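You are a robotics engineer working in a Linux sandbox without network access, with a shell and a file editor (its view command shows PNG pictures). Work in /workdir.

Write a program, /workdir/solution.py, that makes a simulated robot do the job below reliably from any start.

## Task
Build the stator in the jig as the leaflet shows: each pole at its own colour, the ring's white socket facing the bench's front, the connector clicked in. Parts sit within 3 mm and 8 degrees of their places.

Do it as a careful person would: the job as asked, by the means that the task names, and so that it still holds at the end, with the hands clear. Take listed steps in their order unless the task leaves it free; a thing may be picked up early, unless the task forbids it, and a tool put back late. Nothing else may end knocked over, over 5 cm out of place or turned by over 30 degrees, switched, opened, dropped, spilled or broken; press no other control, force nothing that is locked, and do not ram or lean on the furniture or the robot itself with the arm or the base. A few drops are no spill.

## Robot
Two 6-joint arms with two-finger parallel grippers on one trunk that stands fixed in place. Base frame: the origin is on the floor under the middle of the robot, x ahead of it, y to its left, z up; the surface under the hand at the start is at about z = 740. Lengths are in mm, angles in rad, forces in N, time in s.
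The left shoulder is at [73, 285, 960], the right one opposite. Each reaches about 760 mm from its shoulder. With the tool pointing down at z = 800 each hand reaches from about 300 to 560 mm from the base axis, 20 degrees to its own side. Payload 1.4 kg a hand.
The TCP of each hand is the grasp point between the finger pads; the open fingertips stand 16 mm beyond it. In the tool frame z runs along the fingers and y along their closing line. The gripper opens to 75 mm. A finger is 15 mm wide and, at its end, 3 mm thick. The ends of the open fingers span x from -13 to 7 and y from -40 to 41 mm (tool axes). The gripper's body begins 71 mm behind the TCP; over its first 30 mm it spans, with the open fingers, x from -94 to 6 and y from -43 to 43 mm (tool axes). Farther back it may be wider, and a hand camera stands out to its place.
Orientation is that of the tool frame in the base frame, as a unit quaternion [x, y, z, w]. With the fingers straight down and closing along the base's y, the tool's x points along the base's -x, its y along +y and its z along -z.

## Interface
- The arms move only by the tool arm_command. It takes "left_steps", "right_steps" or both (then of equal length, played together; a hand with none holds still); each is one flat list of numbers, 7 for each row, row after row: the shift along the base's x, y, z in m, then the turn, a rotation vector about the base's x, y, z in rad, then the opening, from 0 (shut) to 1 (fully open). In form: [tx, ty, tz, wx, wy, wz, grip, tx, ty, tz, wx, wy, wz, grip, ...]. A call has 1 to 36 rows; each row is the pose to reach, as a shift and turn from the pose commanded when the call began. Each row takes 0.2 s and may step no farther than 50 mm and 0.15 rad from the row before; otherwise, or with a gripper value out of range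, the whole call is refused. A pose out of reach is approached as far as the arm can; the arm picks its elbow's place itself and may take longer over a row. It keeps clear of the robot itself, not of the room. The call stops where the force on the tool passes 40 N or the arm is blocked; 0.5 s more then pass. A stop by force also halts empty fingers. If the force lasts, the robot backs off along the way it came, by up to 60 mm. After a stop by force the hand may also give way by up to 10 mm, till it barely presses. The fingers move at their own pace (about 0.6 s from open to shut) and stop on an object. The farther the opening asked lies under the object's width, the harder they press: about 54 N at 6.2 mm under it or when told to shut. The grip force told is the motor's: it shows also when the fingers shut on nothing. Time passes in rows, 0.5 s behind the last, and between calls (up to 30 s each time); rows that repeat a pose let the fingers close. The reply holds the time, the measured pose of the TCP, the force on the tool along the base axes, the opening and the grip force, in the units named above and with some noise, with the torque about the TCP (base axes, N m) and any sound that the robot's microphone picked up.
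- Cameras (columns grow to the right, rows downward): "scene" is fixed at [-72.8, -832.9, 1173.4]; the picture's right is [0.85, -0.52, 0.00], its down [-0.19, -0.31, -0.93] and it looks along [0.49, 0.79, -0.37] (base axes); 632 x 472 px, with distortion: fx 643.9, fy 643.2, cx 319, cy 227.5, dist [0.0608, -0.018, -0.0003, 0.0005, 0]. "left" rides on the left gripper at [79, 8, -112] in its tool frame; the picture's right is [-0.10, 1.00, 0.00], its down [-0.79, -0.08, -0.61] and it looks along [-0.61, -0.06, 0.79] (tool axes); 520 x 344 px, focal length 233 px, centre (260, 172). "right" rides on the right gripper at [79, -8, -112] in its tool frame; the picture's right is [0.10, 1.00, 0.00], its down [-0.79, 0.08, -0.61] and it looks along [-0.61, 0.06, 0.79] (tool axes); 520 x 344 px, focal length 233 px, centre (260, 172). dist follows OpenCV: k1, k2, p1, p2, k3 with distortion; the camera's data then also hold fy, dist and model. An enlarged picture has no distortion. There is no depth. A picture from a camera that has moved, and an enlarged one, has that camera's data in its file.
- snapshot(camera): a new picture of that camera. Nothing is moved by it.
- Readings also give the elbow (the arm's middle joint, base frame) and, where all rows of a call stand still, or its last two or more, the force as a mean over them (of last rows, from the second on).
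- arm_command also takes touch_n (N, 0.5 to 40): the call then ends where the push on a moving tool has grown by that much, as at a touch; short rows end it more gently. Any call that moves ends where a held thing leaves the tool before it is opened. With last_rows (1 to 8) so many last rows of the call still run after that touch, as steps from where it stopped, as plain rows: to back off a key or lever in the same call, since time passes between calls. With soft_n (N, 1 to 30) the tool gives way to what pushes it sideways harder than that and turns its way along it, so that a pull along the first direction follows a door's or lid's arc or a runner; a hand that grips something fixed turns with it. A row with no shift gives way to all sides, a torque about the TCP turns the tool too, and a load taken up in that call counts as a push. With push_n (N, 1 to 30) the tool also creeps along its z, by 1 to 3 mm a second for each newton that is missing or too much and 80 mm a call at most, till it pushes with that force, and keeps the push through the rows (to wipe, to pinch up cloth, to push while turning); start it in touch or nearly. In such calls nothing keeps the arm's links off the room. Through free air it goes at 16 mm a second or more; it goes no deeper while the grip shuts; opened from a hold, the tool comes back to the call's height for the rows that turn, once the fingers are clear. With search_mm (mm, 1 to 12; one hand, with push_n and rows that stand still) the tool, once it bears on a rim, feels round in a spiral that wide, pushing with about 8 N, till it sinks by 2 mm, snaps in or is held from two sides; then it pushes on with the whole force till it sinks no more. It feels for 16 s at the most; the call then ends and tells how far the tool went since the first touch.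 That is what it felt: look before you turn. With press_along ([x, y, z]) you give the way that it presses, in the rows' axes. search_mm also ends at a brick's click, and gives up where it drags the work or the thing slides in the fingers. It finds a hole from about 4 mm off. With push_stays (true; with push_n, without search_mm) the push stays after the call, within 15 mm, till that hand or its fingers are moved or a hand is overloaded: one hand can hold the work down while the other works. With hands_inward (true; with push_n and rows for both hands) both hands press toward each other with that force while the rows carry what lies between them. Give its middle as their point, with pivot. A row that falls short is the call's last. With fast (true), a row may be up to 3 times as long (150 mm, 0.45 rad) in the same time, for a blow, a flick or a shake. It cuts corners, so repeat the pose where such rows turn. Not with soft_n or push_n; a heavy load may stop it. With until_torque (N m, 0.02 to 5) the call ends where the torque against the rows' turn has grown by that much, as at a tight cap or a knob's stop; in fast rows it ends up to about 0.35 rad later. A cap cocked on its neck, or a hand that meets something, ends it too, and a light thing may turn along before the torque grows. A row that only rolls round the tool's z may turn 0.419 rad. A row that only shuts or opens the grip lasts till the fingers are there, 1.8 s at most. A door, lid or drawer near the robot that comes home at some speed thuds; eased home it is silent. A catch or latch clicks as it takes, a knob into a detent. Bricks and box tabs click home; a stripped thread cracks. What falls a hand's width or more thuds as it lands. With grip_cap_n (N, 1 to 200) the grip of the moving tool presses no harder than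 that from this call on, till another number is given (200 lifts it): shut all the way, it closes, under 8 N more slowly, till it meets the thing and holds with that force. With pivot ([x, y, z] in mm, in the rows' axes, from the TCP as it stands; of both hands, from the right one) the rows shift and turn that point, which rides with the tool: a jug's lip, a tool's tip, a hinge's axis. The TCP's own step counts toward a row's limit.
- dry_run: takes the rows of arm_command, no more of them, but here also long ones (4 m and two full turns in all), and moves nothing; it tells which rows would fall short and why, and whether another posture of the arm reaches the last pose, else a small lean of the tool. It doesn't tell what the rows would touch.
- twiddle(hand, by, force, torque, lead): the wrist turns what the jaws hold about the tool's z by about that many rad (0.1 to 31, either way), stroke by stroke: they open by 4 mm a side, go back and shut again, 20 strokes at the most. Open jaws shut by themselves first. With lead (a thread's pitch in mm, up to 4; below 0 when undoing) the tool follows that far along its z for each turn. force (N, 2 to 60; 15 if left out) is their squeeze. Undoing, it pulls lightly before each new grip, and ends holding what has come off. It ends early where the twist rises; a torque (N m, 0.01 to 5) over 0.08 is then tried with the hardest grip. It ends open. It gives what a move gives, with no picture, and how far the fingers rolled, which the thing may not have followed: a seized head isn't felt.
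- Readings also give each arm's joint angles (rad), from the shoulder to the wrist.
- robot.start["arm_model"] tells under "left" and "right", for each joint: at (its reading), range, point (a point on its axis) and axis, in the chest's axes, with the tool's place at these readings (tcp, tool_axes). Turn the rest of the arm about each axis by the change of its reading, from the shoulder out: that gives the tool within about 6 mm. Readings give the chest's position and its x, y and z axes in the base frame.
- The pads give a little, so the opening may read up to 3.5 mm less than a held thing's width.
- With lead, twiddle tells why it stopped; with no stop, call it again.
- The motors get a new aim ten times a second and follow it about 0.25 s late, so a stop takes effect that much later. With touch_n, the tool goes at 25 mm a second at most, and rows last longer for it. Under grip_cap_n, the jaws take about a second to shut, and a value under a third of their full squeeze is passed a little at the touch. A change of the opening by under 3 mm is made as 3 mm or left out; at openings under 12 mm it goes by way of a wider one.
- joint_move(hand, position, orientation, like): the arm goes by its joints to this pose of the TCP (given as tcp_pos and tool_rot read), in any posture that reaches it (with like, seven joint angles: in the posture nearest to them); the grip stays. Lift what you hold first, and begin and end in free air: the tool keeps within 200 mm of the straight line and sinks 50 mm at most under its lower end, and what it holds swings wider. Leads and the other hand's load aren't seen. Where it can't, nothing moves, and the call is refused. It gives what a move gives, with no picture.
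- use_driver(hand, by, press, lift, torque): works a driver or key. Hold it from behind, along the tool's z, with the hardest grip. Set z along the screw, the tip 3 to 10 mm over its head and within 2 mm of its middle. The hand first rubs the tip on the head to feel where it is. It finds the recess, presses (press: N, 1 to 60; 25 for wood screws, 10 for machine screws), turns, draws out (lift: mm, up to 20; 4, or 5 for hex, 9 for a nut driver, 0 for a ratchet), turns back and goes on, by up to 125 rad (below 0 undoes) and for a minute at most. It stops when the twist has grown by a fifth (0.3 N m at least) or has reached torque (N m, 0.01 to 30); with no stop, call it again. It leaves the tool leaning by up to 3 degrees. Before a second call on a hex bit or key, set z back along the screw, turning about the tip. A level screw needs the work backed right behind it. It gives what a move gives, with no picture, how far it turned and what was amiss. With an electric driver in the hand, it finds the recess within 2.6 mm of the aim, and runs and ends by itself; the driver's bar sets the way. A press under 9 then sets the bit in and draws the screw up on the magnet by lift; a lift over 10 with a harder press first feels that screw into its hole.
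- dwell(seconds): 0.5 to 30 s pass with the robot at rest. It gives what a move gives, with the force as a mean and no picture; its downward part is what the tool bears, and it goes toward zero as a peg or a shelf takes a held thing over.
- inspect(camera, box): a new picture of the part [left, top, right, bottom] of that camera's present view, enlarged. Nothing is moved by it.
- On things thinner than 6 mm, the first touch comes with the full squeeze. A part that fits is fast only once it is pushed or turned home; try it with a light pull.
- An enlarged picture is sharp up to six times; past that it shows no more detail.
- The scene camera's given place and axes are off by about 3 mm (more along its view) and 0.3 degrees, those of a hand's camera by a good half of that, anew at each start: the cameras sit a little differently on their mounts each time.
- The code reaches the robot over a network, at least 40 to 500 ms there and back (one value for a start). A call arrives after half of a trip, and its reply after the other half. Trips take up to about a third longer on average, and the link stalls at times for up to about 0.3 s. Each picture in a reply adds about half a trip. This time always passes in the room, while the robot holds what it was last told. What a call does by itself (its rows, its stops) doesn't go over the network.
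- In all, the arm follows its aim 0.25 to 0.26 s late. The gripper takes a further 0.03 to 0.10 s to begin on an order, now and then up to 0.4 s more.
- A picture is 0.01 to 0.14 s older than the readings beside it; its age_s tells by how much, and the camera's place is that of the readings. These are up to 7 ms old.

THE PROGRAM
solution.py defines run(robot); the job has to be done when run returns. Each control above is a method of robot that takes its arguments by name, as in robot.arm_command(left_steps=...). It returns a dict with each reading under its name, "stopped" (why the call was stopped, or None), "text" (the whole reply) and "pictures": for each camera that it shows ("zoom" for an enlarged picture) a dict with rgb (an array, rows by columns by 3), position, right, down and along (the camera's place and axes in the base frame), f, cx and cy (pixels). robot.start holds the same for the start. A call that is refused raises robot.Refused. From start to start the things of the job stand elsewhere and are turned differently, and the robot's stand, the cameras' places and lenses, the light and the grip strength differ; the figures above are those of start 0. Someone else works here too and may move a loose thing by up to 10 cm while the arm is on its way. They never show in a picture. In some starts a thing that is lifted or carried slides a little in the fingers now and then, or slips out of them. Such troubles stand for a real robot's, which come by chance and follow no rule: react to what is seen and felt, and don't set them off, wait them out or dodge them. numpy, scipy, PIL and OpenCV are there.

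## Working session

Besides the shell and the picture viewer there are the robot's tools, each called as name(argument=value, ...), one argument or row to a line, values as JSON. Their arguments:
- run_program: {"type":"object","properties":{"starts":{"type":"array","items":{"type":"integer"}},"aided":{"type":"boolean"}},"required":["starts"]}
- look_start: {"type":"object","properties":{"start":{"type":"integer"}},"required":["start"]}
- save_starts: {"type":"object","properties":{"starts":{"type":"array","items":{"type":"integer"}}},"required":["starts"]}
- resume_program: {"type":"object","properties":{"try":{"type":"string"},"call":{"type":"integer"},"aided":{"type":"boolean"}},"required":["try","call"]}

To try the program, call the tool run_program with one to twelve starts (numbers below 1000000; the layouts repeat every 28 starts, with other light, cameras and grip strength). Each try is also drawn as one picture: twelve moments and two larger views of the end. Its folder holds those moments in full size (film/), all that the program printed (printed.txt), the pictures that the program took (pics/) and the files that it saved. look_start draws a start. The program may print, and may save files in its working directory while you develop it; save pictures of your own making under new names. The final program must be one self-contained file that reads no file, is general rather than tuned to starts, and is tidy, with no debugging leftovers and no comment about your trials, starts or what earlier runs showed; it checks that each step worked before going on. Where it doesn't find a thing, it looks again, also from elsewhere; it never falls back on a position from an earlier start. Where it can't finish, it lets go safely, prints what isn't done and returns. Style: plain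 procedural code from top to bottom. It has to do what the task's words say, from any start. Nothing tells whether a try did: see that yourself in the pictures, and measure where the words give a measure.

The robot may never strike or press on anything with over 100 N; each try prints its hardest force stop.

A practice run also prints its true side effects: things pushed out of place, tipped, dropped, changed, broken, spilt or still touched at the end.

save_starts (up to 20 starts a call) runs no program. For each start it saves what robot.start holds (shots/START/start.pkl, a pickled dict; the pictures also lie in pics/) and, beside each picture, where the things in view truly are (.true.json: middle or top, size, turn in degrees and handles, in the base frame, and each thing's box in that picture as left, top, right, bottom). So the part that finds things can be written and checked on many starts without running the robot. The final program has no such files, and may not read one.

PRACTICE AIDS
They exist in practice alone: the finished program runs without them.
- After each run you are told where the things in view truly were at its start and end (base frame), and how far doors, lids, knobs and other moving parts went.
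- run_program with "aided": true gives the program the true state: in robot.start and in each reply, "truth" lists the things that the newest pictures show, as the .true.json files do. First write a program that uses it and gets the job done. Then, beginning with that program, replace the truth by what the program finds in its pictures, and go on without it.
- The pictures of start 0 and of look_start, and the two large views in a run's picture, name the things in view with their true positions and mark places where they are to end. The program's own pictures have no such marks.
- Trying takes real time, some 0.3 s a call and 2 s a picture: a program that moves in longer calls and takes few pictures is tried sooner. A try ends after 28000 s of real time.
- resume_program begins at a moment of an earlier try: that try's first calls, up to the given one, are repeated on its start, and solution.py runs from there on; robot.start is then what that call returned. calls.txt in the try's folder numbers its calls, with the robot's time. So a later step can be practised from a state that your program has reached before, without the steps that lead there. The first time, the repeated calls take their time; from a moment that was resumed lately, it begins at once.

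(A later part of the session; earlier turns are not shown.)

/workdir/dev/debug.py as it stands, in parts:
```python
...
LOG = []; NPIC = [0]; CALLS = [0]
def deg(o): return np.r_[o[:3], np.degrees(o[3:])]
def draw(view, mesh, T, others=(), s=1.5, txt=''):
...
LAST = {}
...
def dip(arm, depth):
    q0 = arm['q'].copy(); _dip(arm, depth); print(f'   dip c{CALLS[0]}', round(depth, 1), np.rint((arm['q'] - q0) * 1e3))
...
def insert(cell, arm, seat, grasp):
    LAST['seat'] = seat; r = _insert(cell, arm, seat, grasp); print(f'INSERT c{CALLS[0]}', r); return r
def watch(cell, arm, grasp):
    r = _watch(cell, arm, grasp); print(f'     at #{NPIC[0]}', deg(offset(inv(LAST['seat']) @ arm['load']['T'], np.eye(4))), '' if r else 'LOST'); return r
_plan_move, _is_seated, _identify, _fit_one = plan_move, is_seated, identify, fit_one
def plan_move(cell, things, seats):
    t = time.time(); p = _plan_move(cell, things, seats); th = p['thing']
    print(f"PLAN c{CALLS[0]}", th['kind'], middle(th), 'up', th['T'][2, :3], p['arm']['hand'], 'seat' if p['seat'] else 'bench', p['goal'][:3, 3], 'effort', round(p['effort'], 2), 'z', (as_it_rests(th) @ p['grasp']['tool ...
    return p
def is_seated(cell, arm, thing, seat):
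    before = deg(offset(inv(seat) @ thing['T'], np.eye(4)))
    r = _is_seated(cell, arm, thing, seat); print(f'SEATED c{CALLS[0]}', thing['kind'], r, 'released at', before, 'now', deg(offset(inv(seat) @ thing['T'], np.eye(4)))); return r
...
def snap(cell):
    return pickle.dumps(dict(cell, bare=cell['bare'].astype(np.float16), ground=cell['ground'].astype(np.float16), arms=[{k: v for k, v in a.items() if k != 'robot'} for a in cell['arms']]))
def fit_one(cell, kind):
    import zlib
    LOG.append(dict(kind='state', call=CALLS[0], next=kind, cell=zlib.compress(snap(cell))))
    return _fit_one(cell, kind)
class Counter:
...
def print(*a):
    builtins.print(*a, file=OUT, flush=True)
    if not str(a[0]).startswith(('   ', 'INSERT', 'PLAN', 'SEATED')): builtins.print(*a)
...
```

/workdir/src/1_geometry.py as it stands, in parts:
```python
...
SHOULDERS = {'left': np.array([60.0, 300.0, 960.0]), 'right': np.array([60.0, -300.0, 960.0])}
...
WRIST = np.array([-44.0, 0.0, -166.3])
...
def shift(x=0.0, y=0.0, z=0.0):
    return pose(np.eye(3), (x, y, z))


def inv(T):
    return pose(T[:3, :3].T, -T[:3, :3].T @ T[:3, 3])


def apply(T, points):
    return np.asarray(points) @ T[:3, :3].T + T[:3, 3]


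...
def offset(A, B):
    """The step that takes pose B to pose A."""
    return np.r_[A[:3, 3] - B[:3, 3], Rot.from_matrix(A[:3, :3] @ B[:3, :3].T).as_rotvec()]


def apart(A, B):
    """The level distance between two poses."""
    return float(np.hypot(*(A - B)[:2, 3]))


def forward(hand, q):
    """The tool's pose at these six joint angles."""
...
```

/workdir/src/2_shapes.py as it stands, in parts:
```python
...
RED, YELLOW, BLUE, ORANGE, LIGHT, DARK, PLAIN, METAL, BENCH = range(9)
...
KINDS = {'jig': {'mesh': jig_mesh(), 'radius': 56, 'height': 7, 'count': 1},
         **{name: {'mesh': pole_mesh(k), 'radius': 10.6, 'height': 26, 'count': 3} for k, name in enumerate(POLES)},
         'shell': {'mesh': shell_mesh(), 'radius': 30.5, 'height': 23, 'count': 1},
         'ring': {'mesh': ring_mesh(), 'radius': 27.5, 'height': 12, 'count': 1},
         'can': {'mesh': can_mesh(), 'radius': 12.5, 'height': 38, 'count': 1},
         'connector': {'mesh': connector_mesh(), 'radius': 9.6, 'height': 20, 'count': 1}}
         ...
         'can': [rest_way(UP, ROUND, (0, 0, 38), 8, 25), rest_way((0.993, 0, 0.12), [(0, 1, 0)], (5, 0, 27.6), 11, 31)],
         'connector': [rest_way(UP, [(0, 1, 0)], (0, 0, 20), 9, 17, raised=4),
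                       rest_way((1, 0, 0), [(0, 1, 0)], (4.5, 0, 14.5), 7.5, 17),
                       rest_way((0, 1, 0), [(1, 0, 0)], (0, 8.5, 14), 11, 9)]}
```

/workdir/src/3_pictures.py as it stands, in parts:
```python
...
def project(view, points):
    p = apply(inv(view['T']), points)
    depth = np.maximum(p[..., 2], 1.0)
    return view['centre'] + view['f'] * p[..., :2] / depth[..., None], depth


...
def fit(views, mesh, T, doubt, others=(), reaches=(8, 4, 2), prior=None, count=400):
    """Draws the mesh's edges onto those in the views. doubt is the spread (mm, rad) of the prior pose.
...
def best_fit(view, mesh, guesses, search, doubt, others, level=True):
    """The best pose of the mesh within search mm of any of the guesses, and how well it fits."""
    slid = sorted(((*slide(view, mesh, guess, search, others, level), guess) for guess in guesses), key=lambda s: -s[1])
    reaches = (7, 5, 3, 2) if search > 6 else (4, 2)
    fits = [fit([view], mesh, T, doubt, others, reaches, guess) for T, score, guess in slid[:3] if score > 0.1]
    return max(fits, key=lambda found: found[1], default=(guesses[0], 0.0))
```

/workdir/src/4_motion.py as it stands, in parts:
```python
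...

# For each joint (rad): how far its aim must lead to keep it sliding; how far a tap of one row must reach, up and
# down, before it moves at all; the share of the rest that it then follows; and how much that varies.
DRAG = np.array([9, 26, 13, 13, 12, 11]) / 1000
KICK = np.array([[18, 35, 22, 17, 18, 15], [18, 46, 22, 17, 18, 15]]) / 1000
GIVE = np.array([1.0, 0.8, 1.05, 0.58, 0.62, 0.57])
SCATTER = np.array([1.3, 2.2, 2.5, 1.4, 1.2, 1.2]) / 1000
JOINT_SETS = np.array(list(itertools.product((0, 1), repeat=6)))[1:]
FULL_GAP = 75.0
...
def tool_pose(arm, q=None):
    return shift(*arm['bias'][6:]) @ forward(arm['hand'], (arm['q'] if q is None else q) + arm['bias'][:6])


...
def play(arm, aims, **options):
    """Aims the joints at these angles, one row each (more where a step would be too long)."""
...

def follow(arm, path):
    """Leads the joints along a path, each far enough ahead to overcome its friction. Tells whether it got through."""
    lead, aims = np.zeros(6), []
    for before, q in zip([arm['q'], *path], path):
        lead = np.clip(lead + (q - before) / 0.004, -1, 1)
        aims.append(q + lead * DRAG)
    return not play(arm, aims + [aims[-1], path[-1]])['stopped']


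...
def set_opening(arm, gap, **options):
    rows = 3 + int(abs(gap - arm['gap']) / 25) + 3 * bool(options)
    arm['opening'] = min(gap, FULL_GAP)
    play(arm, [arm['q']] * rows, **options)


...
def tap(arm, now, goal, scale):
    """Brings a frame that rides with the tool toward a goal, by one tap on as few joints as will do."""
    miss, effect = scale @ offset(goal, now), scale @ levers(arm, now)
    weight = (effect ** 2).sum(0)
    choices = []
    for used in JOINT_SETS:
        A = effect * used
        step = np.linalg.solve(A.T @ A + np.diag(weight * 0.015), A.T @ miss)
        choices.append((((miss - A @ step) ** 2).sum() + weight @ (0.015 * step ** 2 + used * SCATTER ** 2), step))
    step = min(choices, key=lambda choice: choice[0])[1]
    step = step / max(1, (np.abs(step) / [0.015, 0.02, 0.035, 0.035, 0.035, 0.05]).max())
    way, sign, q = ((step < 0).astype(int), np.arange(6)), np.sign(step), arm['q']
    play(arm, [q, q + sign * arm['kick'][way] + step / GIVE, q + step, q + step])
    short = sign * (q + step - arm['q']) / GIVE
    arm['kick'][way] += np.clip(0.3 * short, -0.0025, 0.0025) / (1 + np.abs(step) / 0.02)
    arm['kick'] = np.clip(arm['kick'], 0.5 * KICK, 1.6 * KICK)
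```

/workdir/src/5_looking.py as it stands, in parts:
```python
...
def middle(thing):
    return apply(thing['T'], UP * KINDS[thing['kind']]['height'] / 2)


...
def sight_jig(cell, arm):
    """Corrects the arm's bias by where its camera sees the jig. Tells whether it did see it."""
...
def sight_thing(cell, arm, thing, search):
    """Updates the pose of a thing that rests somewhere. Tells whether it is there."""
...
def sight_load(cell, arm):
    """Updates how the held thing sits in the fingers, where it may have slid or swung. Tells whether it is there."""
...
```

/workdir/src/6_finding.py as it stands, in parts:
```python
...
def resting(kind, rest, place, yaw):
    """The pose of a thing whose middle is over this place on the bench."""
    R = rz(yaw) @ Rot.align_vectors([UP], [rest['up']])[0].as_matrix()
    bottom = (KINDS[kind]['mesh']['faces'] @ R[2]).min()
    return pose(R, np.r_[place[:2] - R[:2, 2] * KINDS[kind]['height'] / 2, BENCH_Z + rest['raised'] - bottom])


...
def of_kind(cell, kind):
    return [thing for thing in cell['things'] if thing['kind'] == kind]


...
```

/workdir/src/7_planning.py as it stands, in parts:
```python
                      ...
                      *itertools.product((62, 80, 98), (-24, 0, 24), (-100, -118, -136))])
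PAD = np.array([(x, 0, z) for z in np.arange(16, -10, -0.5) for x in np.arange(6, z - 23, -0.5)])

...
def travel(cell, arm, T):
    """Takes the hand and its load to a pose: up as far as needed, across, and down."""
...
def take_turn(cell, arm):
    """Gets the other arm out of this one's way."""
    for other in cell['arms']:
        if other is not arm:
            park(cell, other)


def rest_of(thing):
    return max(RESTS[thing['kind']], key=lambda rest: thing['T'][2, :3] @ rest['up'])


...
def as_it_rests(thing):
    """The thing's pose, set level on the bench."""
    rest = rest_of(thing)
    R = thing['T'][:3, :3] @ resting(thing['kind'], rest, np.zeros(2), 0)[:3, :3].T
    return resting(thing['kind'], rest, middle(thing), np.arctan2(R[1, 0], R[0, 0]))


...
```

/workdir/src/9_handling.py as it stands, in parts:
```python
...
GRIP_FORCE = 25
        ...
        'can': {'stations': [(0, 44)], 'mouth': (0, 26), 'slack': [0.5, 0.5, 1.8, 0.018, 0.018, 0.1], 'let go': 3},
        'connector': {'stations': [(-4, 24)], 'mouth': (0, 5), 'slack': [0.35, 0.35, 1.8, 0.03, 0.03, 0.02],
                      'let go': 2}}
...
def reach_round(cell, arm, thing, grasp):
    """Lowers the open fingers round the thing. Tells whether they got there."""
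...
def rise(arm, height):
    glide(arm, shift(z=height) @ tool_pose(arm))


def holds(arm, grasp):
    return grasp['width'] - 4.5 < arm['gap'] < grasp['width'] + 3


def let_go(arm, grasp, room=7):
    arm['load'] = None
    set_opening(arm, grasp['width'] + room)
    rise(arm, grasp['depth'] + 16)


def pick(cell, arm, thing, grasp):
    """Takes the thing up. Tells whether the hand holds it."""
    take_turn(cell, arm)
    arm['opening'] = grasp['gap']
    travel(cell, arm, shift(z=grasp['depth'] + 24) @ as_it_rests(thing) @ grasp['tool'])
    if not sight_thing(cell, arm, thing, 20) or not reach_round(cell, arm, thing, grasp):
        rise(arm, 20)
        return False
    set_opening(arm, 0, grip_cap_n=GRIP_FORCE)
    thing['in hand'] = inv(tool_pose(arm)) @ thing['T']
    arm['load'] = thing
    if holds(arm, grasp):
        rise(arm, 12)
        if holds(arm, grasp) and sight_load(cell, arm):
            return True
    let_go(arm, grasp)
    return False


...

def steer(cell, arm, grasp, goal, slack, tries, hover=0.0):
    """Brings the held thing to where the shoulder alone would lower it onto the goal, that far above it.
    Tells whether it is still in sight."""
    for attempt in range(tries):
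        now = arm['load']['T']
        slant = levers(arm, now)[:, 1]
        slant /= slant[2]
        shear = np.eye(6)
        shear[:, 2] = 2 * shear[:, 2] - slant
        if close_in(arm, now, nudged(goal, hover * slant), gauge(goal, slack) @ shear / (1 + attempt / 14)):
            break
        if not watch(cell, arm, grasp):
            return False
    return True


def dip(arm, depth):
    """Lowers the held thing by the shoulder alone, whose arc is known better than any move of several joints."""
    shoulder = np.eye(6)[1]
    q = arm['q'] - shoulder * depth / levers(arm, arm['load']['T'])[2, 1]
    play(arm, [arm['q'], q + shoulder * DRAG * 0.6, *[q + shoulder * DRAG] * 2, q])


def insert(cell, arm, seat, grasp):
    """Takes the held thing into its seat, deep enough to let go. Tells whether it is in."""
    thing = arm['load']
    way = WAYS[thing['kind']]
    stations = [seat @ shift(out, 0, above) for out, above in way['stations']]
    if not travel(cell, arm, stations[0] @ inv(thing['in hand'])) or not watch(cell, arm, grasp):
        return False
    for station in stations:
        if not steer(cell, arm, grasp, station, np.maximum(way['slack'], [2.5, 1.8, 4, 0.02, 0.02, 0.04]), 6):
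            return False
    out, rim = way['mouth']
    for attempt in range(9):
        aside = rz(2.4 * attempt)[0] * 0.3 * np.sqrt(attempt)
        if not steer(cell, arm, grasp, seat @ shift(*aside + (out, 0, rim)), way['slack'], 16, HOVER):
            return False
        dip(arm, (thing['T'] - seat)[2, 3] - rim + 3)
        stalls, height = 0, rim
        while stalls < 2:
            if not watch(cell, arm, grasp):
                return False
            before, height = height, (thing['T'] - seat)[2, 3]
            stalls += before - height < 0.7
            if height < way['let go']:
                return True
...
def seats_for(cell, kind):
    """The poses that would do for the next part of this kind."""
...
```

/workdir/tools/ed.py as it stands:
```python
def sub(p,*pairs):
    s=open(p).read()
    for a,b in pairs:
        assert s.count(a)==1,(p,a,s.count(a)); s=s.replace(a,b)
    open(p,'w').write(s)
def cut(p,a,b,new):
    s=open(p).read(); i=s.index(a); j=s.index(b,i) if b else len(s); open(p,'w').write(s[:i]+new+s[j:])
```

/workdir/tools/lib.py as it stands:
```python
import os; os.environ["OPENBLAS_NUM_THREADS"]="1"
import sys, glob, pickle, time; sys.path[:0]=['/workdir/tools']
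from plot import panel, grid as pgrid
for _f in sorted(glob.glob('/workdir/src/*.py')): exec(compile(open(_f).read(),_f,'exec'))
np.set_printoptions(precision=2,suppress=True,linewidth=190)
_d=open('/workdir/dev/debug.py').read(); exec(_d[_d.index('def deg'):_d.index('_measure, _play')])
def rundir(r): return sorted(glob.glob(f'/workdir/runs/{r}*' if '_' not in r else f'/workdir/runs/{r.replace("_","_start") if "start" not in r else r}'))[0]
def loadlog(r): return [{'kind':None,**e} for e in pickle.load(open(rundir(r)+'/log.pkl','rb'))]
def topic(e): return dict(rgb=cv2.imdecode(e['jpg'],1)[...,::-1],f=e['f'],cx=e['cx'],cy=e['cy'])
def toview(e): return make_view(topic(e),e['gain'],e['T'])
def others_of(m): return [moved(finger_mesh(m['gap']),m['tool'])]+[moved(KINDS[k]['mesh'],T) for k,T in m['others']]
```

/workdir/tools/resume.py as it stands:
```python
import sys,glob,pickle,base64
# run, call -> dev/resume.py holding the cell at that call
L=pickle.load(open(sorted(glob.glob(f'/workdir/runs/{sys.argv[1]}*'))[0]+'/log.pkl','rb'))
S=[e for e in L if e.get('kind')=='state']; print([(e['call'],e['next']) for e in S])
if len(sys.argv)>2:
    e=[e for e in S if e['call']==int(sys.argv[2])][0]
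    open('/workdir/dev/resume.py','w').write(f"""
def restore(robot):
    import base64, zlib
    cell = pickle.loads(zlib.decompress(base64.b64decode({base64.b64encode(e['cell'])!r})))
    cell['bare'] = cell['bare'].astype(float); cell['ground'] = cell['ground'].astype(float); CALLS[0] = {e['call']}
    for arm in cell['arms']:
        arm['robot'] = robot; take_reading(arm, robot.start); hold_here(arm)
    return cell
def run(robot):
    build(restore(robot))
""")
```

```bash
cd /workdir && python3 - <<'E'
import json,glob,cv2,numpy as np
ims=[]
for s in (0,1,2,4,5,6,7,9,10,11,12,13):
    best=None
    for f in sorted(glob.glob(f'shots/{s}/pics/*.true.json')):
        for t in json.load(open(f))['things']:
            if 'onnector' in t['name']:
                b=t['box']; a=(b[2]-b[0])*(b[3]-b[1])
                if best is None or a>best[0]: best=(a,f,b)
    a,f,b=best; im=cv2.imread(f.replace('.true.json','.png')); im=cv2.copyMakeBorder(im,60,60,60,60,0)
    x,y=(b[0]+b[2])//2+60,(b[1]+b[3])//2+60
    c=cv2.resize(im[y-35:y+35,x-55:x+55],None,fx=4,fy=4,interpolation=cv2.INTER_CUBIC); cv2.putText(c,str(s),(4,16),0,0.6,(0,255,255),2); ims.append(c)
cv2.imwrite('tmp/a.png',np.vstack([np.hstack(ims[i:i+4]) for i in (0,4,8)]))
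names=set()
for s in range(14):
    seen={}
    for f in sorted(glob.glob(f'shots/{s}/pics/*.true.json')):
        for t in json.load(open(f))['things']:
            names.add(t['name'])
            if t.get('tilt',0)>3 and 'leaf' not in t['name'] and 'onnector' not in t['name']: seen[tuple(t['centre'])]=(t['name'],t['tilt'],t['centre'])
    print(s,list(seen.values()))
print(names)
E
```

```text
Traceback (most recent call last):
  File "<stdin>", line 8, in <module>
KeyError: 'box'
```

View /workdir/tmp/a.png

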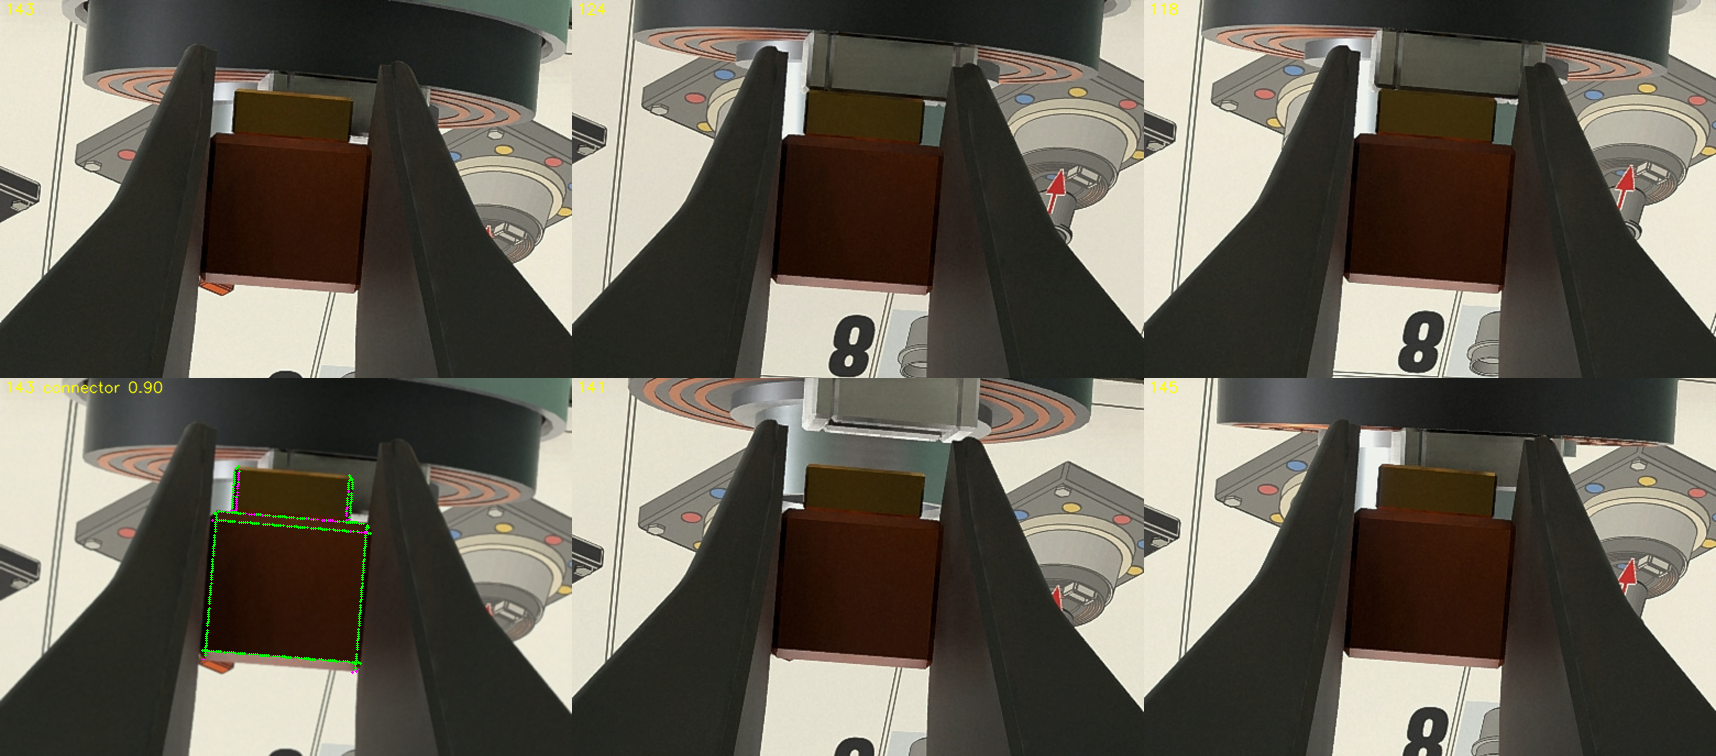

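```bash
cd /workdir && python3 - <<'E'
import json,glob,cv2,numpy as np
ims=[]
for s in (0,1,2,4,5,6,7,9,10,11,12,13):
    best=None
    for f in sorted(glob.glob(f'shots/{s}/pics/*.true.json')):
        for t in json.load(open(f))['things']:
            if 'onnector' in t['name'] and 'box' in t:
                b=t['box']; a=(b[2]-b[0])*(b[3]-b[1])
                if best is None or a>best[0]: best=(a,f,b)
    if best is None: ims.append(np.zeros((210,330,3),np.uint8)); continue
    a,f,b=best; im=cv2.imread(f.replace('.true.json','.png')); im=cv2.copyMakeBorder(im,60,60,60,60,0)
    x,y=(b[0]+b[2])//2+60,(b[1]+b[3])//2+60
    c=cv2.resize(im[y-35:y+35,x-55:x+55],None,fx=3,fy=3,interpolation=cv2.INTER_CUBIC); cv2.putText(c,str(s),(4,16),0,0.6,(0,255,255),2); ims.append(c)
cv2.imwrite('tmp/a.png',np.vstack([np.hstack(ims[i:i+4]) for i in (0,4,8)]))
names=set()
for s in range(14):
    seen={}
    for f in sorted(glob.glob(f'shots/{s}/pics/*.true.json')):
        for t in json.load(open(f))['things']:
            names.add(t['name'])
            if t.get('tilt',0)>3 and 'leaf' not in t['name'] and 'onnector' not in t['name']: seen[tuple(t['centre'])]=(t['name'],t['tilt'],t['centre'])
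    print(s,list(seen.values()))
print(names)
E
```

```text
0 []
1 []
2 []
3 []
4 []
5 []
6 []
7 []
8 []
9 []
10 []
11 []
12 []
13 []
{'red wound pole', 'blue wound pole', 'stator shell', 'phase connector', 'yellow wound pole', 'nine-pole stator leaflet', 'rotor can', 'bus ring'}
```

View /workdir/tmp/a.png

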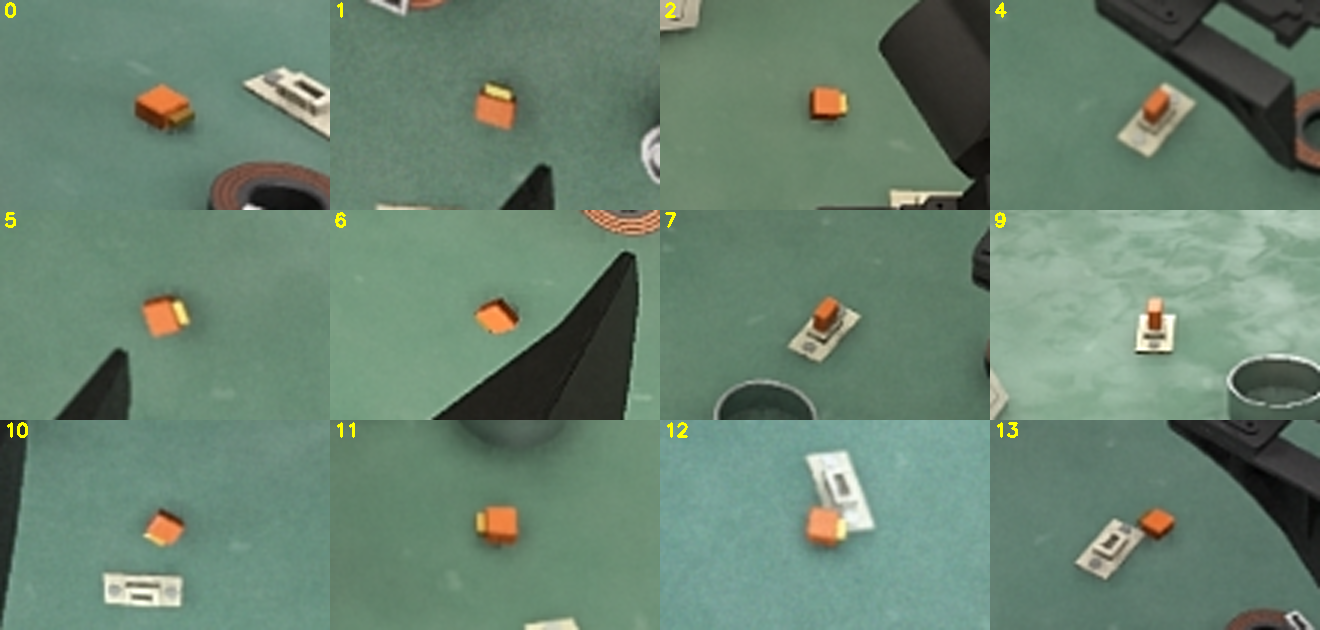

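```bash
cd /workdir && cat > tmp/c1.py <<'E'
exec(open('/workdir/tools/lib.py').read())
L=loadlog('020'); P={e['n']:e for e in L if e['kind']=='pic'}; M={e['n']:e for e in L if e['kind']=='measure'}
H=inv(M[143]['tool'])@M[143]['T']
ims=[]
for n in (87,96,99):
    m=M[n]; v=toview(P[n]); T=m['tool']@H
    c=project(v,apply(T,(0,0,10)))[0].astype(int)
    def crop(im,s): return im[int((c[1]-115)*s):int((c[1]+115)*s),int((c[0]-100)*s):int((c[0]+100)*s)]
    v2=dict(v,rgb=255*(np.clip(v['rgb'],0,255)/255)**0.55)
    ims.append(crop(draw(v2,KINDS['connector']['mesh'],T,others_of(m),2.5),2.5))
for n in (87,96,99):
    m=M[n]; v=toview(P[n]); c=project(v,apply(m['tool']@H,(0,0,10)))[0].astype(int)
    ims.append(crop(cv2.resize(np.uint8(255*v['maps'][[ORANGE,YELLOW,BENCH]].transpose(1,2,0)),None,fx=2.5,fy=2.5),2.5))
pgrid(ims,3,'/workdir/tmp/a.png')
E
python3 tmp/c1.py
```

```text
(no output)
```

View /workdir/tmp/a.png

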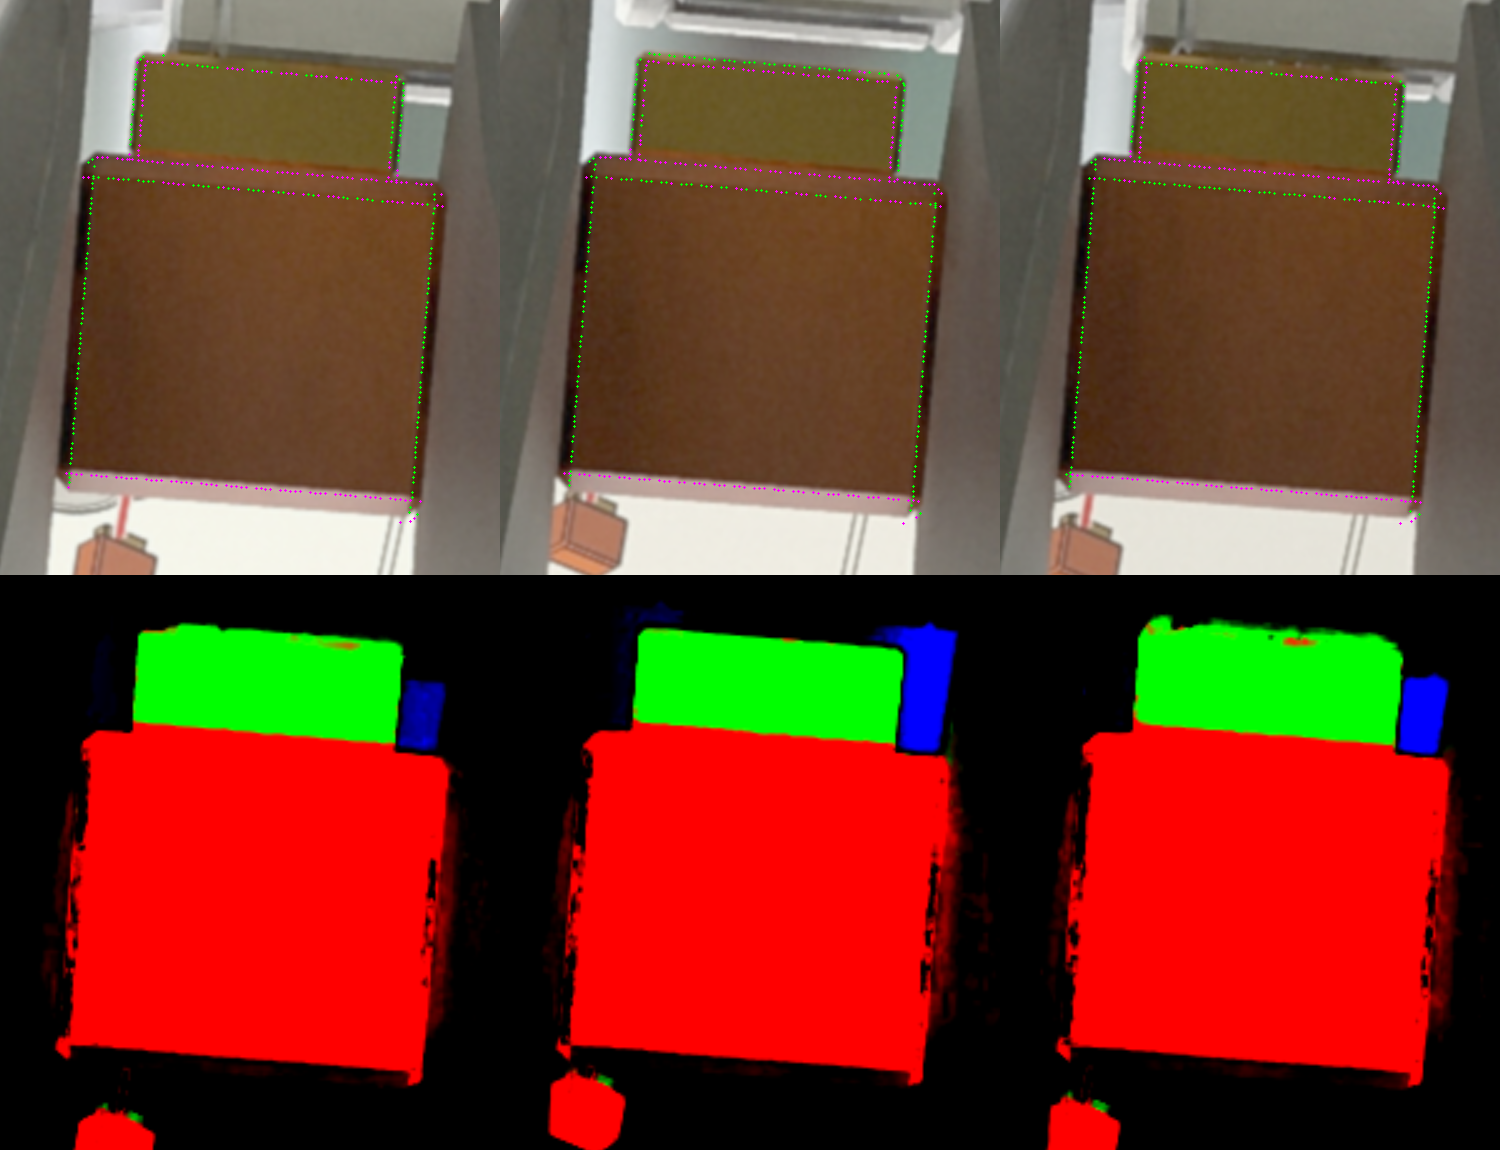

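```bash
cd /workdir && cat tools/plot.py | head -30; ls runs; cat > tmp/fr.py <<'E'
exec(open('/workdir/tools/lib.py').read())
rows=[];taps=[]
for r in sys.argv[1:]:
    for e in loadlog(r):
        if e['kind']!='play': continue
        a=e['aims']; q=e['q']
        T=forward(e['hand'],q); reach=np.hypot(*(apply(T,WRIST)-SHOULDERS[e['hand']])[:2])
        if len(a)==4 and np.allclose(a[0],e['q0']) and np.allclose(a[2],a[3]) and not np.allclose(a[0],a[1]):
            taps.append((reach,a[1]-a[0],q-e['q0'],q))
        elif len(a)>4 and np.allclose(a[-2],a[-3]) and not np.allclose(a[-1],a[-2]) and not np.allclose(a[0],e['q0']):
            rows.append((reach,(a[-2]-a[-1])/DRAG,q-a[-1],a[-1]-e['q0'],len(a),q))
for j in range(6):
  for s in (1,-1):
    out=[]
    for lo,hi in ((0,260),(260,330),(330,400),(400,470),(470,600)):
        v=np.array([x[2][j] for x in rows if lo<=x[0]<hi and x[1][j]*s>0.95])*1e3
        out.append(f'{np.median(v):5.1f}±{v.std():4.1f}({len(v):2d})' if len(v) else ' '*14)
    print('move j',j+1,'+' if s>0 else '-',*out)
for j in range(6):
  for s in (1,-1):
    out=[]
    for lo,hi in ((0,260),(260,330),(330,400),(400,470),(470,600)):
        v=np.array([s*(x[1][j]-x[2][j]/GIVE[j]) for x in taps if lo<=x[0]<hi and x[1][j]*s>1e-4])*1e3
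        out.append(f'{np.median(v):5.1f}±{v.std():4.1f}({len(v):2d})' if len(v) else ' '*14)
    print('kick j',j+1,'+' if s>0 else '-',*out)
E
python3 tmp/fr.py 011 012 020
```

```text
import numpy as np, cv2
COL=[(200,0,0),(0,0,220),(0,150,0),(200,120,0),(150,0,150),(0,160,160),(0,0,0)]
def panel(series,title='',w=400,h=260):
    im=np.full((h,w,3),255,np.uint8)
    X=np.concatenate([np.asarray(s[0],float) for s in series]);Y=np.concatenate([np.asarray(s[1],float) for s in series])
    x0,x1,y0,y1=np.nanmin(X),np.nanmax(X),np.nanmin(Y),np.nanmax(Y)
    if x1==x0:x1+=1
    if y1==y0:y1+=1
    f=lambda x,y:np.c_[45+(np.asarray(x,float)-x0)/(x1-x0)*(w-55),h-20-(np.asarray(y,float)-y0)/(y1-y0)*(h-40)]
    def ticks(a,b):
        s=10**np.floor(np.log10((b-a)/3)); s*=next(k for k in (1,2,5,10) if (b-a)/(s*k)<8)
        return np.arange(np.ceil(a/s),np.floor(b/s)+1)*s
    for t in ticks(x0,x1):
        p=f([t,t],[y0,y1]).astype(int);cv2.line(im,tuple(p[0]),tuple(p[1]),(220,220,220));cv2.putText(im,'%g'%round(t,6),(p[0,0]-10,h-5),0,0.35,(0,0,0),1,16)
    for t in ticks(y0,y1):
        p=f([x0,x1],[t,t]).astype(int);cv2.line(im,tuple(p[0]),tuple(p[1]),(220,220,220));cv2.putText(im,'%g'%round(t,6),(2,p[0,1]+3),0,0.35,(0,0,0),1,16)
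    for i,s in enumerate(series):
        p=f(s[0],s[1]);p=p[np.isfinite(p).all(1)].astype(np.int32)
        if len(s)<3 or s[2]!='.':cv2.polylines(im,[p],False,COL[i%7],1,16)
        for q in p:cv2.circle(im,tuple(map(int,q)),1 if len(s)<3 else 2,COL[i%7],-1)
    cv2.putText(im,title,(50,14),0,0.45,(0,0,0),1,16)
    return im
def grid(ims,cols,out):
    h=max(i.shape[0] for i in ims);w=max(i.shape[1] for i in ims);rows=-(-len(ims)//cols)
    M=np.zeros((rows*h,cols*w,3),np.uint8)
    for k,i in enumerate(ims):M[k//cols*h:k//cols*h+i.shape[0],k%cols*w:k%cols*w+i.shape[1]]=i
    cv2.imwrite(out,M[...,::-1])
002_start0
003_start0
004_start0
004_start28
005_start0
006_start56
007_start56
008_start112
008_start84
009_start0
010_start0
011_start0
012_start0
013_start0
014_start0
015_start0
016_start0
017_start0
018_start0
019_start0
020_start0
move j 1 +  -1.7± 5.0(14)   1.1± 3.7(26)  -1.8± 0.3( 3)  -0.7± 2.0(16)   0.0± 2.2(14)
move j 1 -   1.0± 3.9( 8)   1.6± 3.5(18)  -0.3± 2.2( 9)  -0.3± 1.2(11)  -0.8±68.7(18)
move j 2 +  12.9±11.8( 8)   3.7±11.0(28)   3.9± 3.6(11)   3.4± 4.6(34)   2.0±47.0(35)
move j 2 - -10.4± 5.5(17)  -4.2± 2.9(20)  -1.1± 4.9( 9)   0.9± 4.0(14)   5.4±26.7(17)
move j 3 +   7.5± 6.1(23)   3.4± 3.4(30)   7.1± 6.9( 8)   3.8± 7.9(20)   3.6±107.6(25)
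move j 3 -   1.8±12.4( 3)   4.2± 5.1(20)   0.4± 5.6(11)   1.1± 5.5(27)  -2.8±19.0(27)
move j 4 +   2.0± 9.3(12)  -9.3± 6.7(21)   0.1± 5.0( 7)   1.0± 5.4(23)   2.0±11.5(21)
move j 4 -  -7.0± 9.8(14)   0.3± 9.4(29)  -3.0± 3.9(13)  -1.3± 6.1(25)  -1.4±33.0(32)
move j 5 +   1.8± 5.7(10)   1.5±10.4(24)  -3.6± 4.0( 5)  -0.3± 3.4(19)   0.8± 6.2(11)
move j 5 -  -1.8± 1.4( 4)   2.3± 5.7(20)  -2.7± 3.8( 5)  -0.3± 2.7( 6)   0.1±12.3(19)
move j 6 +  -1.2± 6.1(15)  -0.4± 3.6(21)  -0.9± 1.9( 4)   0.2± 2.6(18)   1.8± 3.8(12)
move j 6 -   0.9± 2.4( 8)  -0.5± 3.1(22)   0.2± 1.9(10)   0.6± 3.2(12)   0.5±255.5(22)
kick j 1 +                                16.8± 0.3( 2)  17.9± 1.5( 3)  18.4± 1.6( 4)
kick j 1 -  17.3± 2.7( 2)                                18.8± 1.6( 2)  17.6± 1.6( 2)
kick j 2 +  22.6± 3.6( 4)  31.3± 5.4(20)  35.0± 2.5( 6)  39.8± 9.8(35)  42.9±13.4(34)
kick j 2 -  28.5± 6.8( 6)  33.4± 4.0(15)  34.2± 3.1( 4)  48.9± 5.8(23)  51.8± 4.2(19)
kick j 3 +  31.7± 0.0( 1)                                23.5± 8.2( 6)  18.9±40.7( 8)
kick j 3 -                                23.3± 0.0( 1)  22.1± 6.8( 8)  28.7± 3.6( 5)
kick j 4 +  12.2± 0.0( 1)  21.2± 7.2(18)  17.2± 0.0( 1)  16.4± 8.5(17)  22.0±18.0(25)
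kick j 4 -  16.3± 5.1( 5)  22.8±11.3(14)  17.4± 2.7( 4)  18.7± 5.5(35)  17.2±16.4(28)
kick j 5 +  19.6± 1.8( 2)  19.3± 2.8( 8)  17.9± 6.5( 5)  20.6± 2.0(11)  19.3± 2.8(15)
kick j 5 -  16.5± 0.0( 1)  16.3± 4.3(10)  23.7± 4.0( 3)  19.5± 3.3(15)  19.6± 3.6( 9)
kick j 6 +  18.4± 3.0( 5)  13.0± 4.3(16)  17.6± 5.1( 5)  14.7± 2.7(29)  13.7± 4.8(25)
kick j 6 -  16.0± 0.0( 1)  12.1± 3.5(14)  24.0± 1.9( 2)  16.9± 3.5(28)  14.6± 5.4(21)
```

```bash
cd /workdir && cp -r src tmp/src_v2 && cat > tmp/e1.py <<'E'
exec(open('/workdir/tools/ed.py').read())
sub('src/4_motion.py',
("""# For each joint (rad): how far its aim must lead to keep it sliding; how far a tap of one row must reach, up and
# down, before it moves at all; the share of the rest that it then follows; and how much that varies.
DRAG = np.array([9, 26, 13, 13, 12, 11]) / 1000
KICK = np.array([[18, 35, 22, 17, 18, 15], [18, 46, 22, 17, 18, 15]]) / 1000
""","""# For each joint (rad), turning forth and back: how far its aim must lead to keep it sliding, and how far a tap of one
# row must reach before it moves at all. Then the share of the rest that it follows, and how much that varies.
DRAG = np.array([[9, 23, 9.5, 13, 12, 11], [9, 27.5, 14, 12, 12, 11]]) / 1000
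KICK = np.array([[18, 38, 22, 18, 19, 15], [18, 46, 23, 18, 19, 15]]) / 1000
"""),
("JOINT_SETS =", "STIFFNESS = np.array([80, 80, 80, 10, 10, 10]) * 1000\nJOINT_SETS ="),
("def follow(arm, path):", '''def friction(arm, table, q, way):
    """The table's values for joints turning this way (-1 to 1). The shoulder's friction grows with the reach."""
    reach = np.hypot(*(apply(forward(arm['hand'], q), WRIST) - SHOULDERS[arm['hand']])[:2])
    return way * np.where(way > 0, *table) * [1, 0.25 + reach / 580, 1, 1, 1, 1]


def follow(arm, path):'''),
("aims.append(q + lead * DRAG)", "aims.append(q + friction(arm, DRAG, q, lead))"),
("q + sign * arm['kick'][way] + step / GIVE", "q + friction(arm, arm['kick'], q, sign) + step / GIVE"))
sub('src/7_planning.py',("np.arange(16, -10, -0.5)","np.arange(16, 8, -0.5)"),
('''    """The thing's pose, set level on the bench."""
    rest = rest_of(thing)
    R = thing['T'][:3, :3] @ resting(thing['kind'], rest, np.zeros(2), 0)[:3, :3].T
    return resting(thing['kind'], rest, middle(thing), np.arctan2(R[1, 0], R[0, 0]))
''','''    """The thing's pose, set level on the bench unless it plainly lies on something else."""
    rest = rest_of(thing)
    R = thing['T'][:3, :3] @ resting(thing['kind'], rest, np.zeros(2), 0)[:3, :3].T
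    T = resting(thing['kind'], rest, middle(thing), np.arctan2(R[1, 0], R[0, 0]))
    return T if thing['kind'] == 'jig' or thing['T'][2, 3] < T[2, 3] + 9 else thing['T']
'''))
sub('src/2_shapes.py',("(0, 0, 20), 9, 17, raised=4)","(0, 0, 20), 9, 17, raised=4)"),("(4.5, 0, 14.5), 7.5, 17","(4.5, 0, 17), 7.2, 17"))
sub('src/3_pictures.py',
("""    fits = [fit([view], mesh, T, doubt, others, reaches, guess) for T, score, guess in slid[:3] if score > 0.1]
""","""    starts = [(T, guess) for T, score, guess in slid[:3] if score > 0.1]
    if len(guesses) == 1 and not (starts and np.abs(starts[0][0] - guesses[0]).max() < 0.3):
        starts.append((guesses[0], guesses[0]))
    fits = [fit([view], mesh, T, doubt, others, reaches, guess) for T, guess in starts]
"""))
p='src/9_handling.py'
sub(p,("[(-4, 24)]","[(0, 28), (0, 14)]"),
('''def watch(cell, arm, grasp):
    """Looks where the held thing is against the jig. Tells whether it saw both."""
    return holds(arm, grasp) and sight_load(cell, arm) and sight_jig(cell, arm)
''','''def host_of(cell, thing):
    return of_kind(cell, 'ring' if thing['kind'] == 'connector' else 'jig')[0]


def watch(cell, arm, grasp):
    """Looks where the held thing is against what it goes into. Tells whether it saw both."""
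    seen, host = holds(arm, grasp) and sight_load(cell, arm) and sight_jig(cell, arm), host_of(cell, arm['load'])
    if seen and host is not cell['jig']:
        sight_thing(cell, arm, host, 3)
    return seen
'''),
("def steer(cell, arm, grasp, goal,","def steer(cell, arm, grasp, place,"),
("        now = arm['load']['T']\n        slant","        now, goal = arm['load']['T'], host_of(cell, arm['load'])['T'] @ place\n        slant"),
("""    play(arm, [arm['q'], q + shoulder * DRAG * 0.6, *[q + shoulder * DRAG] * 2, q])""",
"""    lead = friction(arm, DRAG, q, shoulder)
    play(arm, [arm['q'], q + 0.6 * lead, q + lead, q + lead, q])"""),
("""    stations = [seat @ shift(out, 0, above) for out, above in way['stations']]
    if not travel(cell, arm, stations[0] @""","""    host = host_of(cell, thing)
    place = inv(host['T']) @ seat
    stations = [place @ shift(out, 0, above) for out, above in way['stations']]
    if not travel(cell, arm, host['T'] @ stations[0] @"""),
("np.sqrt(attempt)\n        if not steer(cell, arm, grasp, seat @","np.sqrt(attempt) * ((3, 0.5, 0) if thing['kind'] == 'connector' else 1)\n        if not steer(cell, arm, grasp, place @"),
("        dip(arm, (thing","        seat = host['T'] @ place\n        dip(arm, (thing"))
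cut(p,'def pick(','def host_of','''def take_hold(cell, arm, thing, grasp):
    """Shuts the fingers on the thing. Tells whether they hold it."""
    take_turn(cell, arm)
    arm['opening'] = grasp['gap']
    travel(cell, arm, shift(z=grasp['depth'] + 24) @ as_it_rests(thing) @ grasp['tool'])
    if apart(thing['T'], cell['jig']['T']) < 60:
        sight_jig(cell, arm)
    if not sight_thing(cell, arm, thing, 20) or not reach_round(cell, arm, thing, grasp):
        rise(arm, 20)
        return False
    set_opening(arm, 0, grip_cap_n=GRIP_FORCE)
    thing['in hand'] = inv(tool_pose(arm)) @ thing['T']
    arm['load'] = thing
    if not holds(arm, grasp):
        let_go(arm, grasp)
    return bool(arm['load'])


def pick(cell, arm, thing, grasp):
    """Takes the thing up. Tells whether the hand holds it."""
    if take_hold(cell, arm, thing, grasp):
        rise(arm, 12)
        if not holds(arm, grasp) or not sight_load(cell, arm):
            let_go(arm, grasp)
    return bool(arm['load'])


''')
E
python3 tmp/e1.py && python3 tools/resume.py 020 860 && cat > dev/e16.py <<'E'
def run(robot):
    cell = restore(robot)
    thing = of_kind(cell, 'connector')[0]
    plan = plan_move(cell, [thing], seats_for(cell, 'connector'))
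    arm, grasp = plan['arm'], plan['grasp']
    print('finger', apply(grasp['tool'], [(6, 0, 16), (-6.5, 0, 16)]))
    if pick(cell, arm, thing, grasp) and insert(cell, arm, plan['goal'], grasp):
        checkpoint(cell, 'inserted')
        let_go(arm, grasp)
        is_seated(cell, arm, thing, thing['T'])
        checkpoint(cell, 'released')
E
python3 - <<'E'
exec(open('/workdir/tools/ed.py').read())
sub('/workdir/dev/debug.py',("""def fit_one(cell, kind):
    import zlib
    LOG.append(dict(kind='state', call=CALLS[0], next=kind, cell=zlib.compress(snap(cell))))
""","""def checkpoint(cell, kind):
    import zlib
    LOG.append(dict(kind='state', call=CALLS[0], next=kind, cell=zlib.compress(snap(cell))))
def fit_one(cell, kind):
    checkpoint(cell, kind)
"""),("LAST['seat'] = seat; r","LAST['seat'] = inv(host_of(cell, arm['load'])['T']) @ seat; r"),("inv(LAST['seat']) @ arm","inv(host_of(cell, arm['load'])['T'] @ LAST['seat']) @ arm"))
E
cat > tmp/c2.py <<'E'
exec(open('/workdir/tools/lib.py').read())
L=loadlog('020'); P={e['n']:e for e in L if e['kind']=='pic'}; M={e['n']:e for e in L if e['kind']=='measure'}
H=inv(M[83]['tool'])@M[83]['T']
for n in range(84,150):
    m=M[n]; v=toview(P[n])
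    if m['what']=='connector' and m['search']<5:
        T,q=best_fit(v,KINDS['connector']['mesh'],[m['tool']@H],2.5,m['doubt'],others_of(m),False)
        H2=inv(m['tool'])@T; print(n,round(q,2),H2[:3,3],deg(offset(inv(inv(M[83]['tool'])@M[83]['T'])@H2,np.eye(4)))); H=H2
E
python3 tmp/c2.py
```

```text
[(728, 'shell'), (783, 'ring'), (821, 'can'), (860, 'connector')]
85 0.71 [ 0.49  0.05 18.26] [ 0.15  0.01 -0.04  0.   -0.66 -0.19]
87 0.68 [ 0.87  0.03 18.04] [ 0.57  0.02 -0.17  0.06 -2.45 -0.03]
90 0.73 [ 1.2   0.03 17.93] [ 0.87  0.02 -0.35  0.03 -5.05 -0.28]
93 0.67 [ 1.29  0.01 17.94] [ 0.92  0.03 -0.42  0.06 -6.41 -0.68]
96 0.63 [ 1.33 -0.01 17.89] [ 0.99  0.05 -0.42  0.06 -6.58 -0.73]
99 0.68 [ 1.44 -0.01 17.79] [ 1.13  0.05 -0.44  0.09 -7.12 -0.65]
102 0.6 [ 1.34  0.04 17.93] [ 0.96  0.   -0.45  0.01 -7.17 -0.39]
105 0.63 [ 1.38 -0.   17.83] [ 1.06  0.04 -0.42  0.03 -6.78 -0.82]
108 0.62 [ 1.36  0.01 17.85] [ 1.04  0.03 -0.41 -0.03 -6.52 -0.83]
111 0.68 [ 1.32  0.02 17.91] [ 0.96  0.02 -0.42 -0.01 -6.77 -0.79]
113 0.7 [ 1.34 -0.   17.87] [ 1.01  0.04 -0.42  0.05 -6.83 -0.77]
115 0.72 [ 1.47  0.   17.72] [ 1.21  0.04 -0.42  0.04 -7.67 -0.76]
118 0.71 [ 1.54 -0.01 17.67] [ 1.29  0.05 -0.43  0.06 -7.93 -0.83]
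120 0.69 [ 1.36 -0.   17.86] [ 1.03  0.04 -0.42  0.05 -7.38 -0.89]
122 0.68 [ 1.34  0.01 17.85] [ 1.02  0.04 -0.4   0.04 -7.09 -0.84]
124 0.7 [ 2.32 -0.03 18.07] [ 1.5   0.06 -1.28  0.05 -7.29 -0.99]
126 0.6 [ 2.39 -0.04 17.99] [ 1.61  0.07 -1.28  0.06 -7.75 -1.04]
129 0.6 [ 2.39 -0.04 18.  ] [ 1.6   0.08 -1.28  0.05 -7.7  -1.12]
131 0.69 [ 1.37  0.   17.77] [ 1.1   0.04 -0.37  0.   -7.47 -1.03]
133 0.71 [ 1.38 -0.   17.73] [ 1.13  0.04 -0.35  0.04 -7.55 -0.83]
136 0.74 [ 1.36 -0.01 17.74] [ 1.12  0.05 -0.35  0.05 -7.51 -0.7 ]
139 0.71 [ 1.29  0.01 17.82] [ 1.01  0.04 -0.34  0.03 -7.25 -0.79]
141 0.66 [ 1.29  0.01 17.81] [ 1.02  0.04 -0.33  0.06 -7.2  -0.72]
143 0.72 [ 1.37  0.01 17.69] [ 1.16  0.03 -0.31  0.06 -7.53 -0.52]
145 0.66 [ 1.33  0.03 17.76] [ 1.08  0.01 -0.33  0.01 -7.73 -0.45]
147 0.7 [ 0.87  0.05 18.05] [ 0.56  0.   -0.18  0.01 -4.85 -0.26]
149 0.66 [ 0.57  0.07 18.2 ] [ 0.25 -0.01 -0.05 -0.01 -2.76 -0.05]
```

```bash
cd /workdir && cat > tmp/c2.py <<'E'
exec(open('/workdir/tools/lib.py').read())
L=loadlog('020'); P={e['n']:e for e in L if e['kind']=='pic'}; M={e['n']:e for e in L if e['kind']=='measure'}
H0=H=inv(M[81]['tool'])@M[81]['T']
v=toview(P[85]); 
for p in ((4,0,19.5),(4.5,0,12),(2,0,2.5),(4,8,12)): u=project(v,apply(M[85]['T'],p))[0].astype(int); print(p,v['rgb'][u[1],u[0]])
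v=toview(P[81]); 
for p in ((4,0,19.5),(4.5,0,12),(2,0,2.5),(4,8,12)): u=project(v,apply(M[81]['T'],p))[0].astype(int); print(p,v['rgb'][u[1],u[0]])
for n in range(82,150):
    m=M[n]; v=toview(P[n])
    if m['what']=='connector' and m['search']<5:
        T,q=best_fit(v,KINDS['connector']['mesh'],[m['tool']@H],2.5,[1.2]*3+[1e-4]*3,others_of(m),False)
        H2=inv(m['tool'])@T; print(n,round(q,2),deg(offset(inv(H0)@H2,np.eye(4)))[:3],end=' | '); H=H2
E
python3 tmp/c2.py
```

```text
(4, 0, 19.5) [160.55 121.53 109.48]
(4.5, 0, 12) [53.97 24.31  9.83]
(2, 0, 2.5) [62.03 44.64 12.95]
(4, 8, 12) [42.98 31.   25.32]
(4, 0, 19.5) [100.13  47.73  21.51]
(4.5, 0, 12) [173.83 106.87  82.25]
(2, 0, 2.5) [239.05 242.42 202.93]
(4, 8, 12) [84.46 41.87 22.51]
82 0.49 [-0.37  0.02 -2.47] | 85 0.49 [-0.27  0.03 -2.47] | 87 0.55 [-0.19  0.03 -2.48] | 90 0.62 [-0.25  0.03 -2.48] | 93 0.5 [-0.36  0.02 -2.47] | 96 0.56 [ 0.15  0.05 -2.51] | 99 0.56 [-0.49  0.02 -2.44] | 102 0.59 [-0.41  0.01 -2.45] | 105 0.64 [-0.53  0.01 -1.51] | 108 0.65 [-0.51  0.02 -1.51] | 111 0.71 [-0.58  0.01 -1.5 ] | 113 0.71 [-0.57  0.02 -1.5 ] | 115 0.73 [-0.33  0.03 -1.48] | 118 0.74 [-0.37  0.02 -1.49] | 120 0.72 [-0.59  0.02 -1.47] | 122 0.68 [-0.57  0.01 -1.46] | 124 0.72 [-0.55  0.02 -1.43] | 126 0.72 [-0.61  0.01 -1.42] | 129 0.72 [-0.62  0.02 -1.42] | 131 0.69 [-0.58  0.01 -1.42] | 133 0.72 [-0.58  0.01 -1.4 ] | 136 0.74 [-0.5   0.03 -1.4 ] | 139 0.72 [-0.58  0.01 -1.4 ] | 141 0.68 [-0.59  0.01 -1.39] | 143 0.72 [-0.43  0.01 -1.37] | 145 0.67 [-0.52  0.   -1.37] | 147 0.63 [-0.56  0.01 -1.36] | 149 0.67 [-0.53  0.01 -1.36] | 
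```

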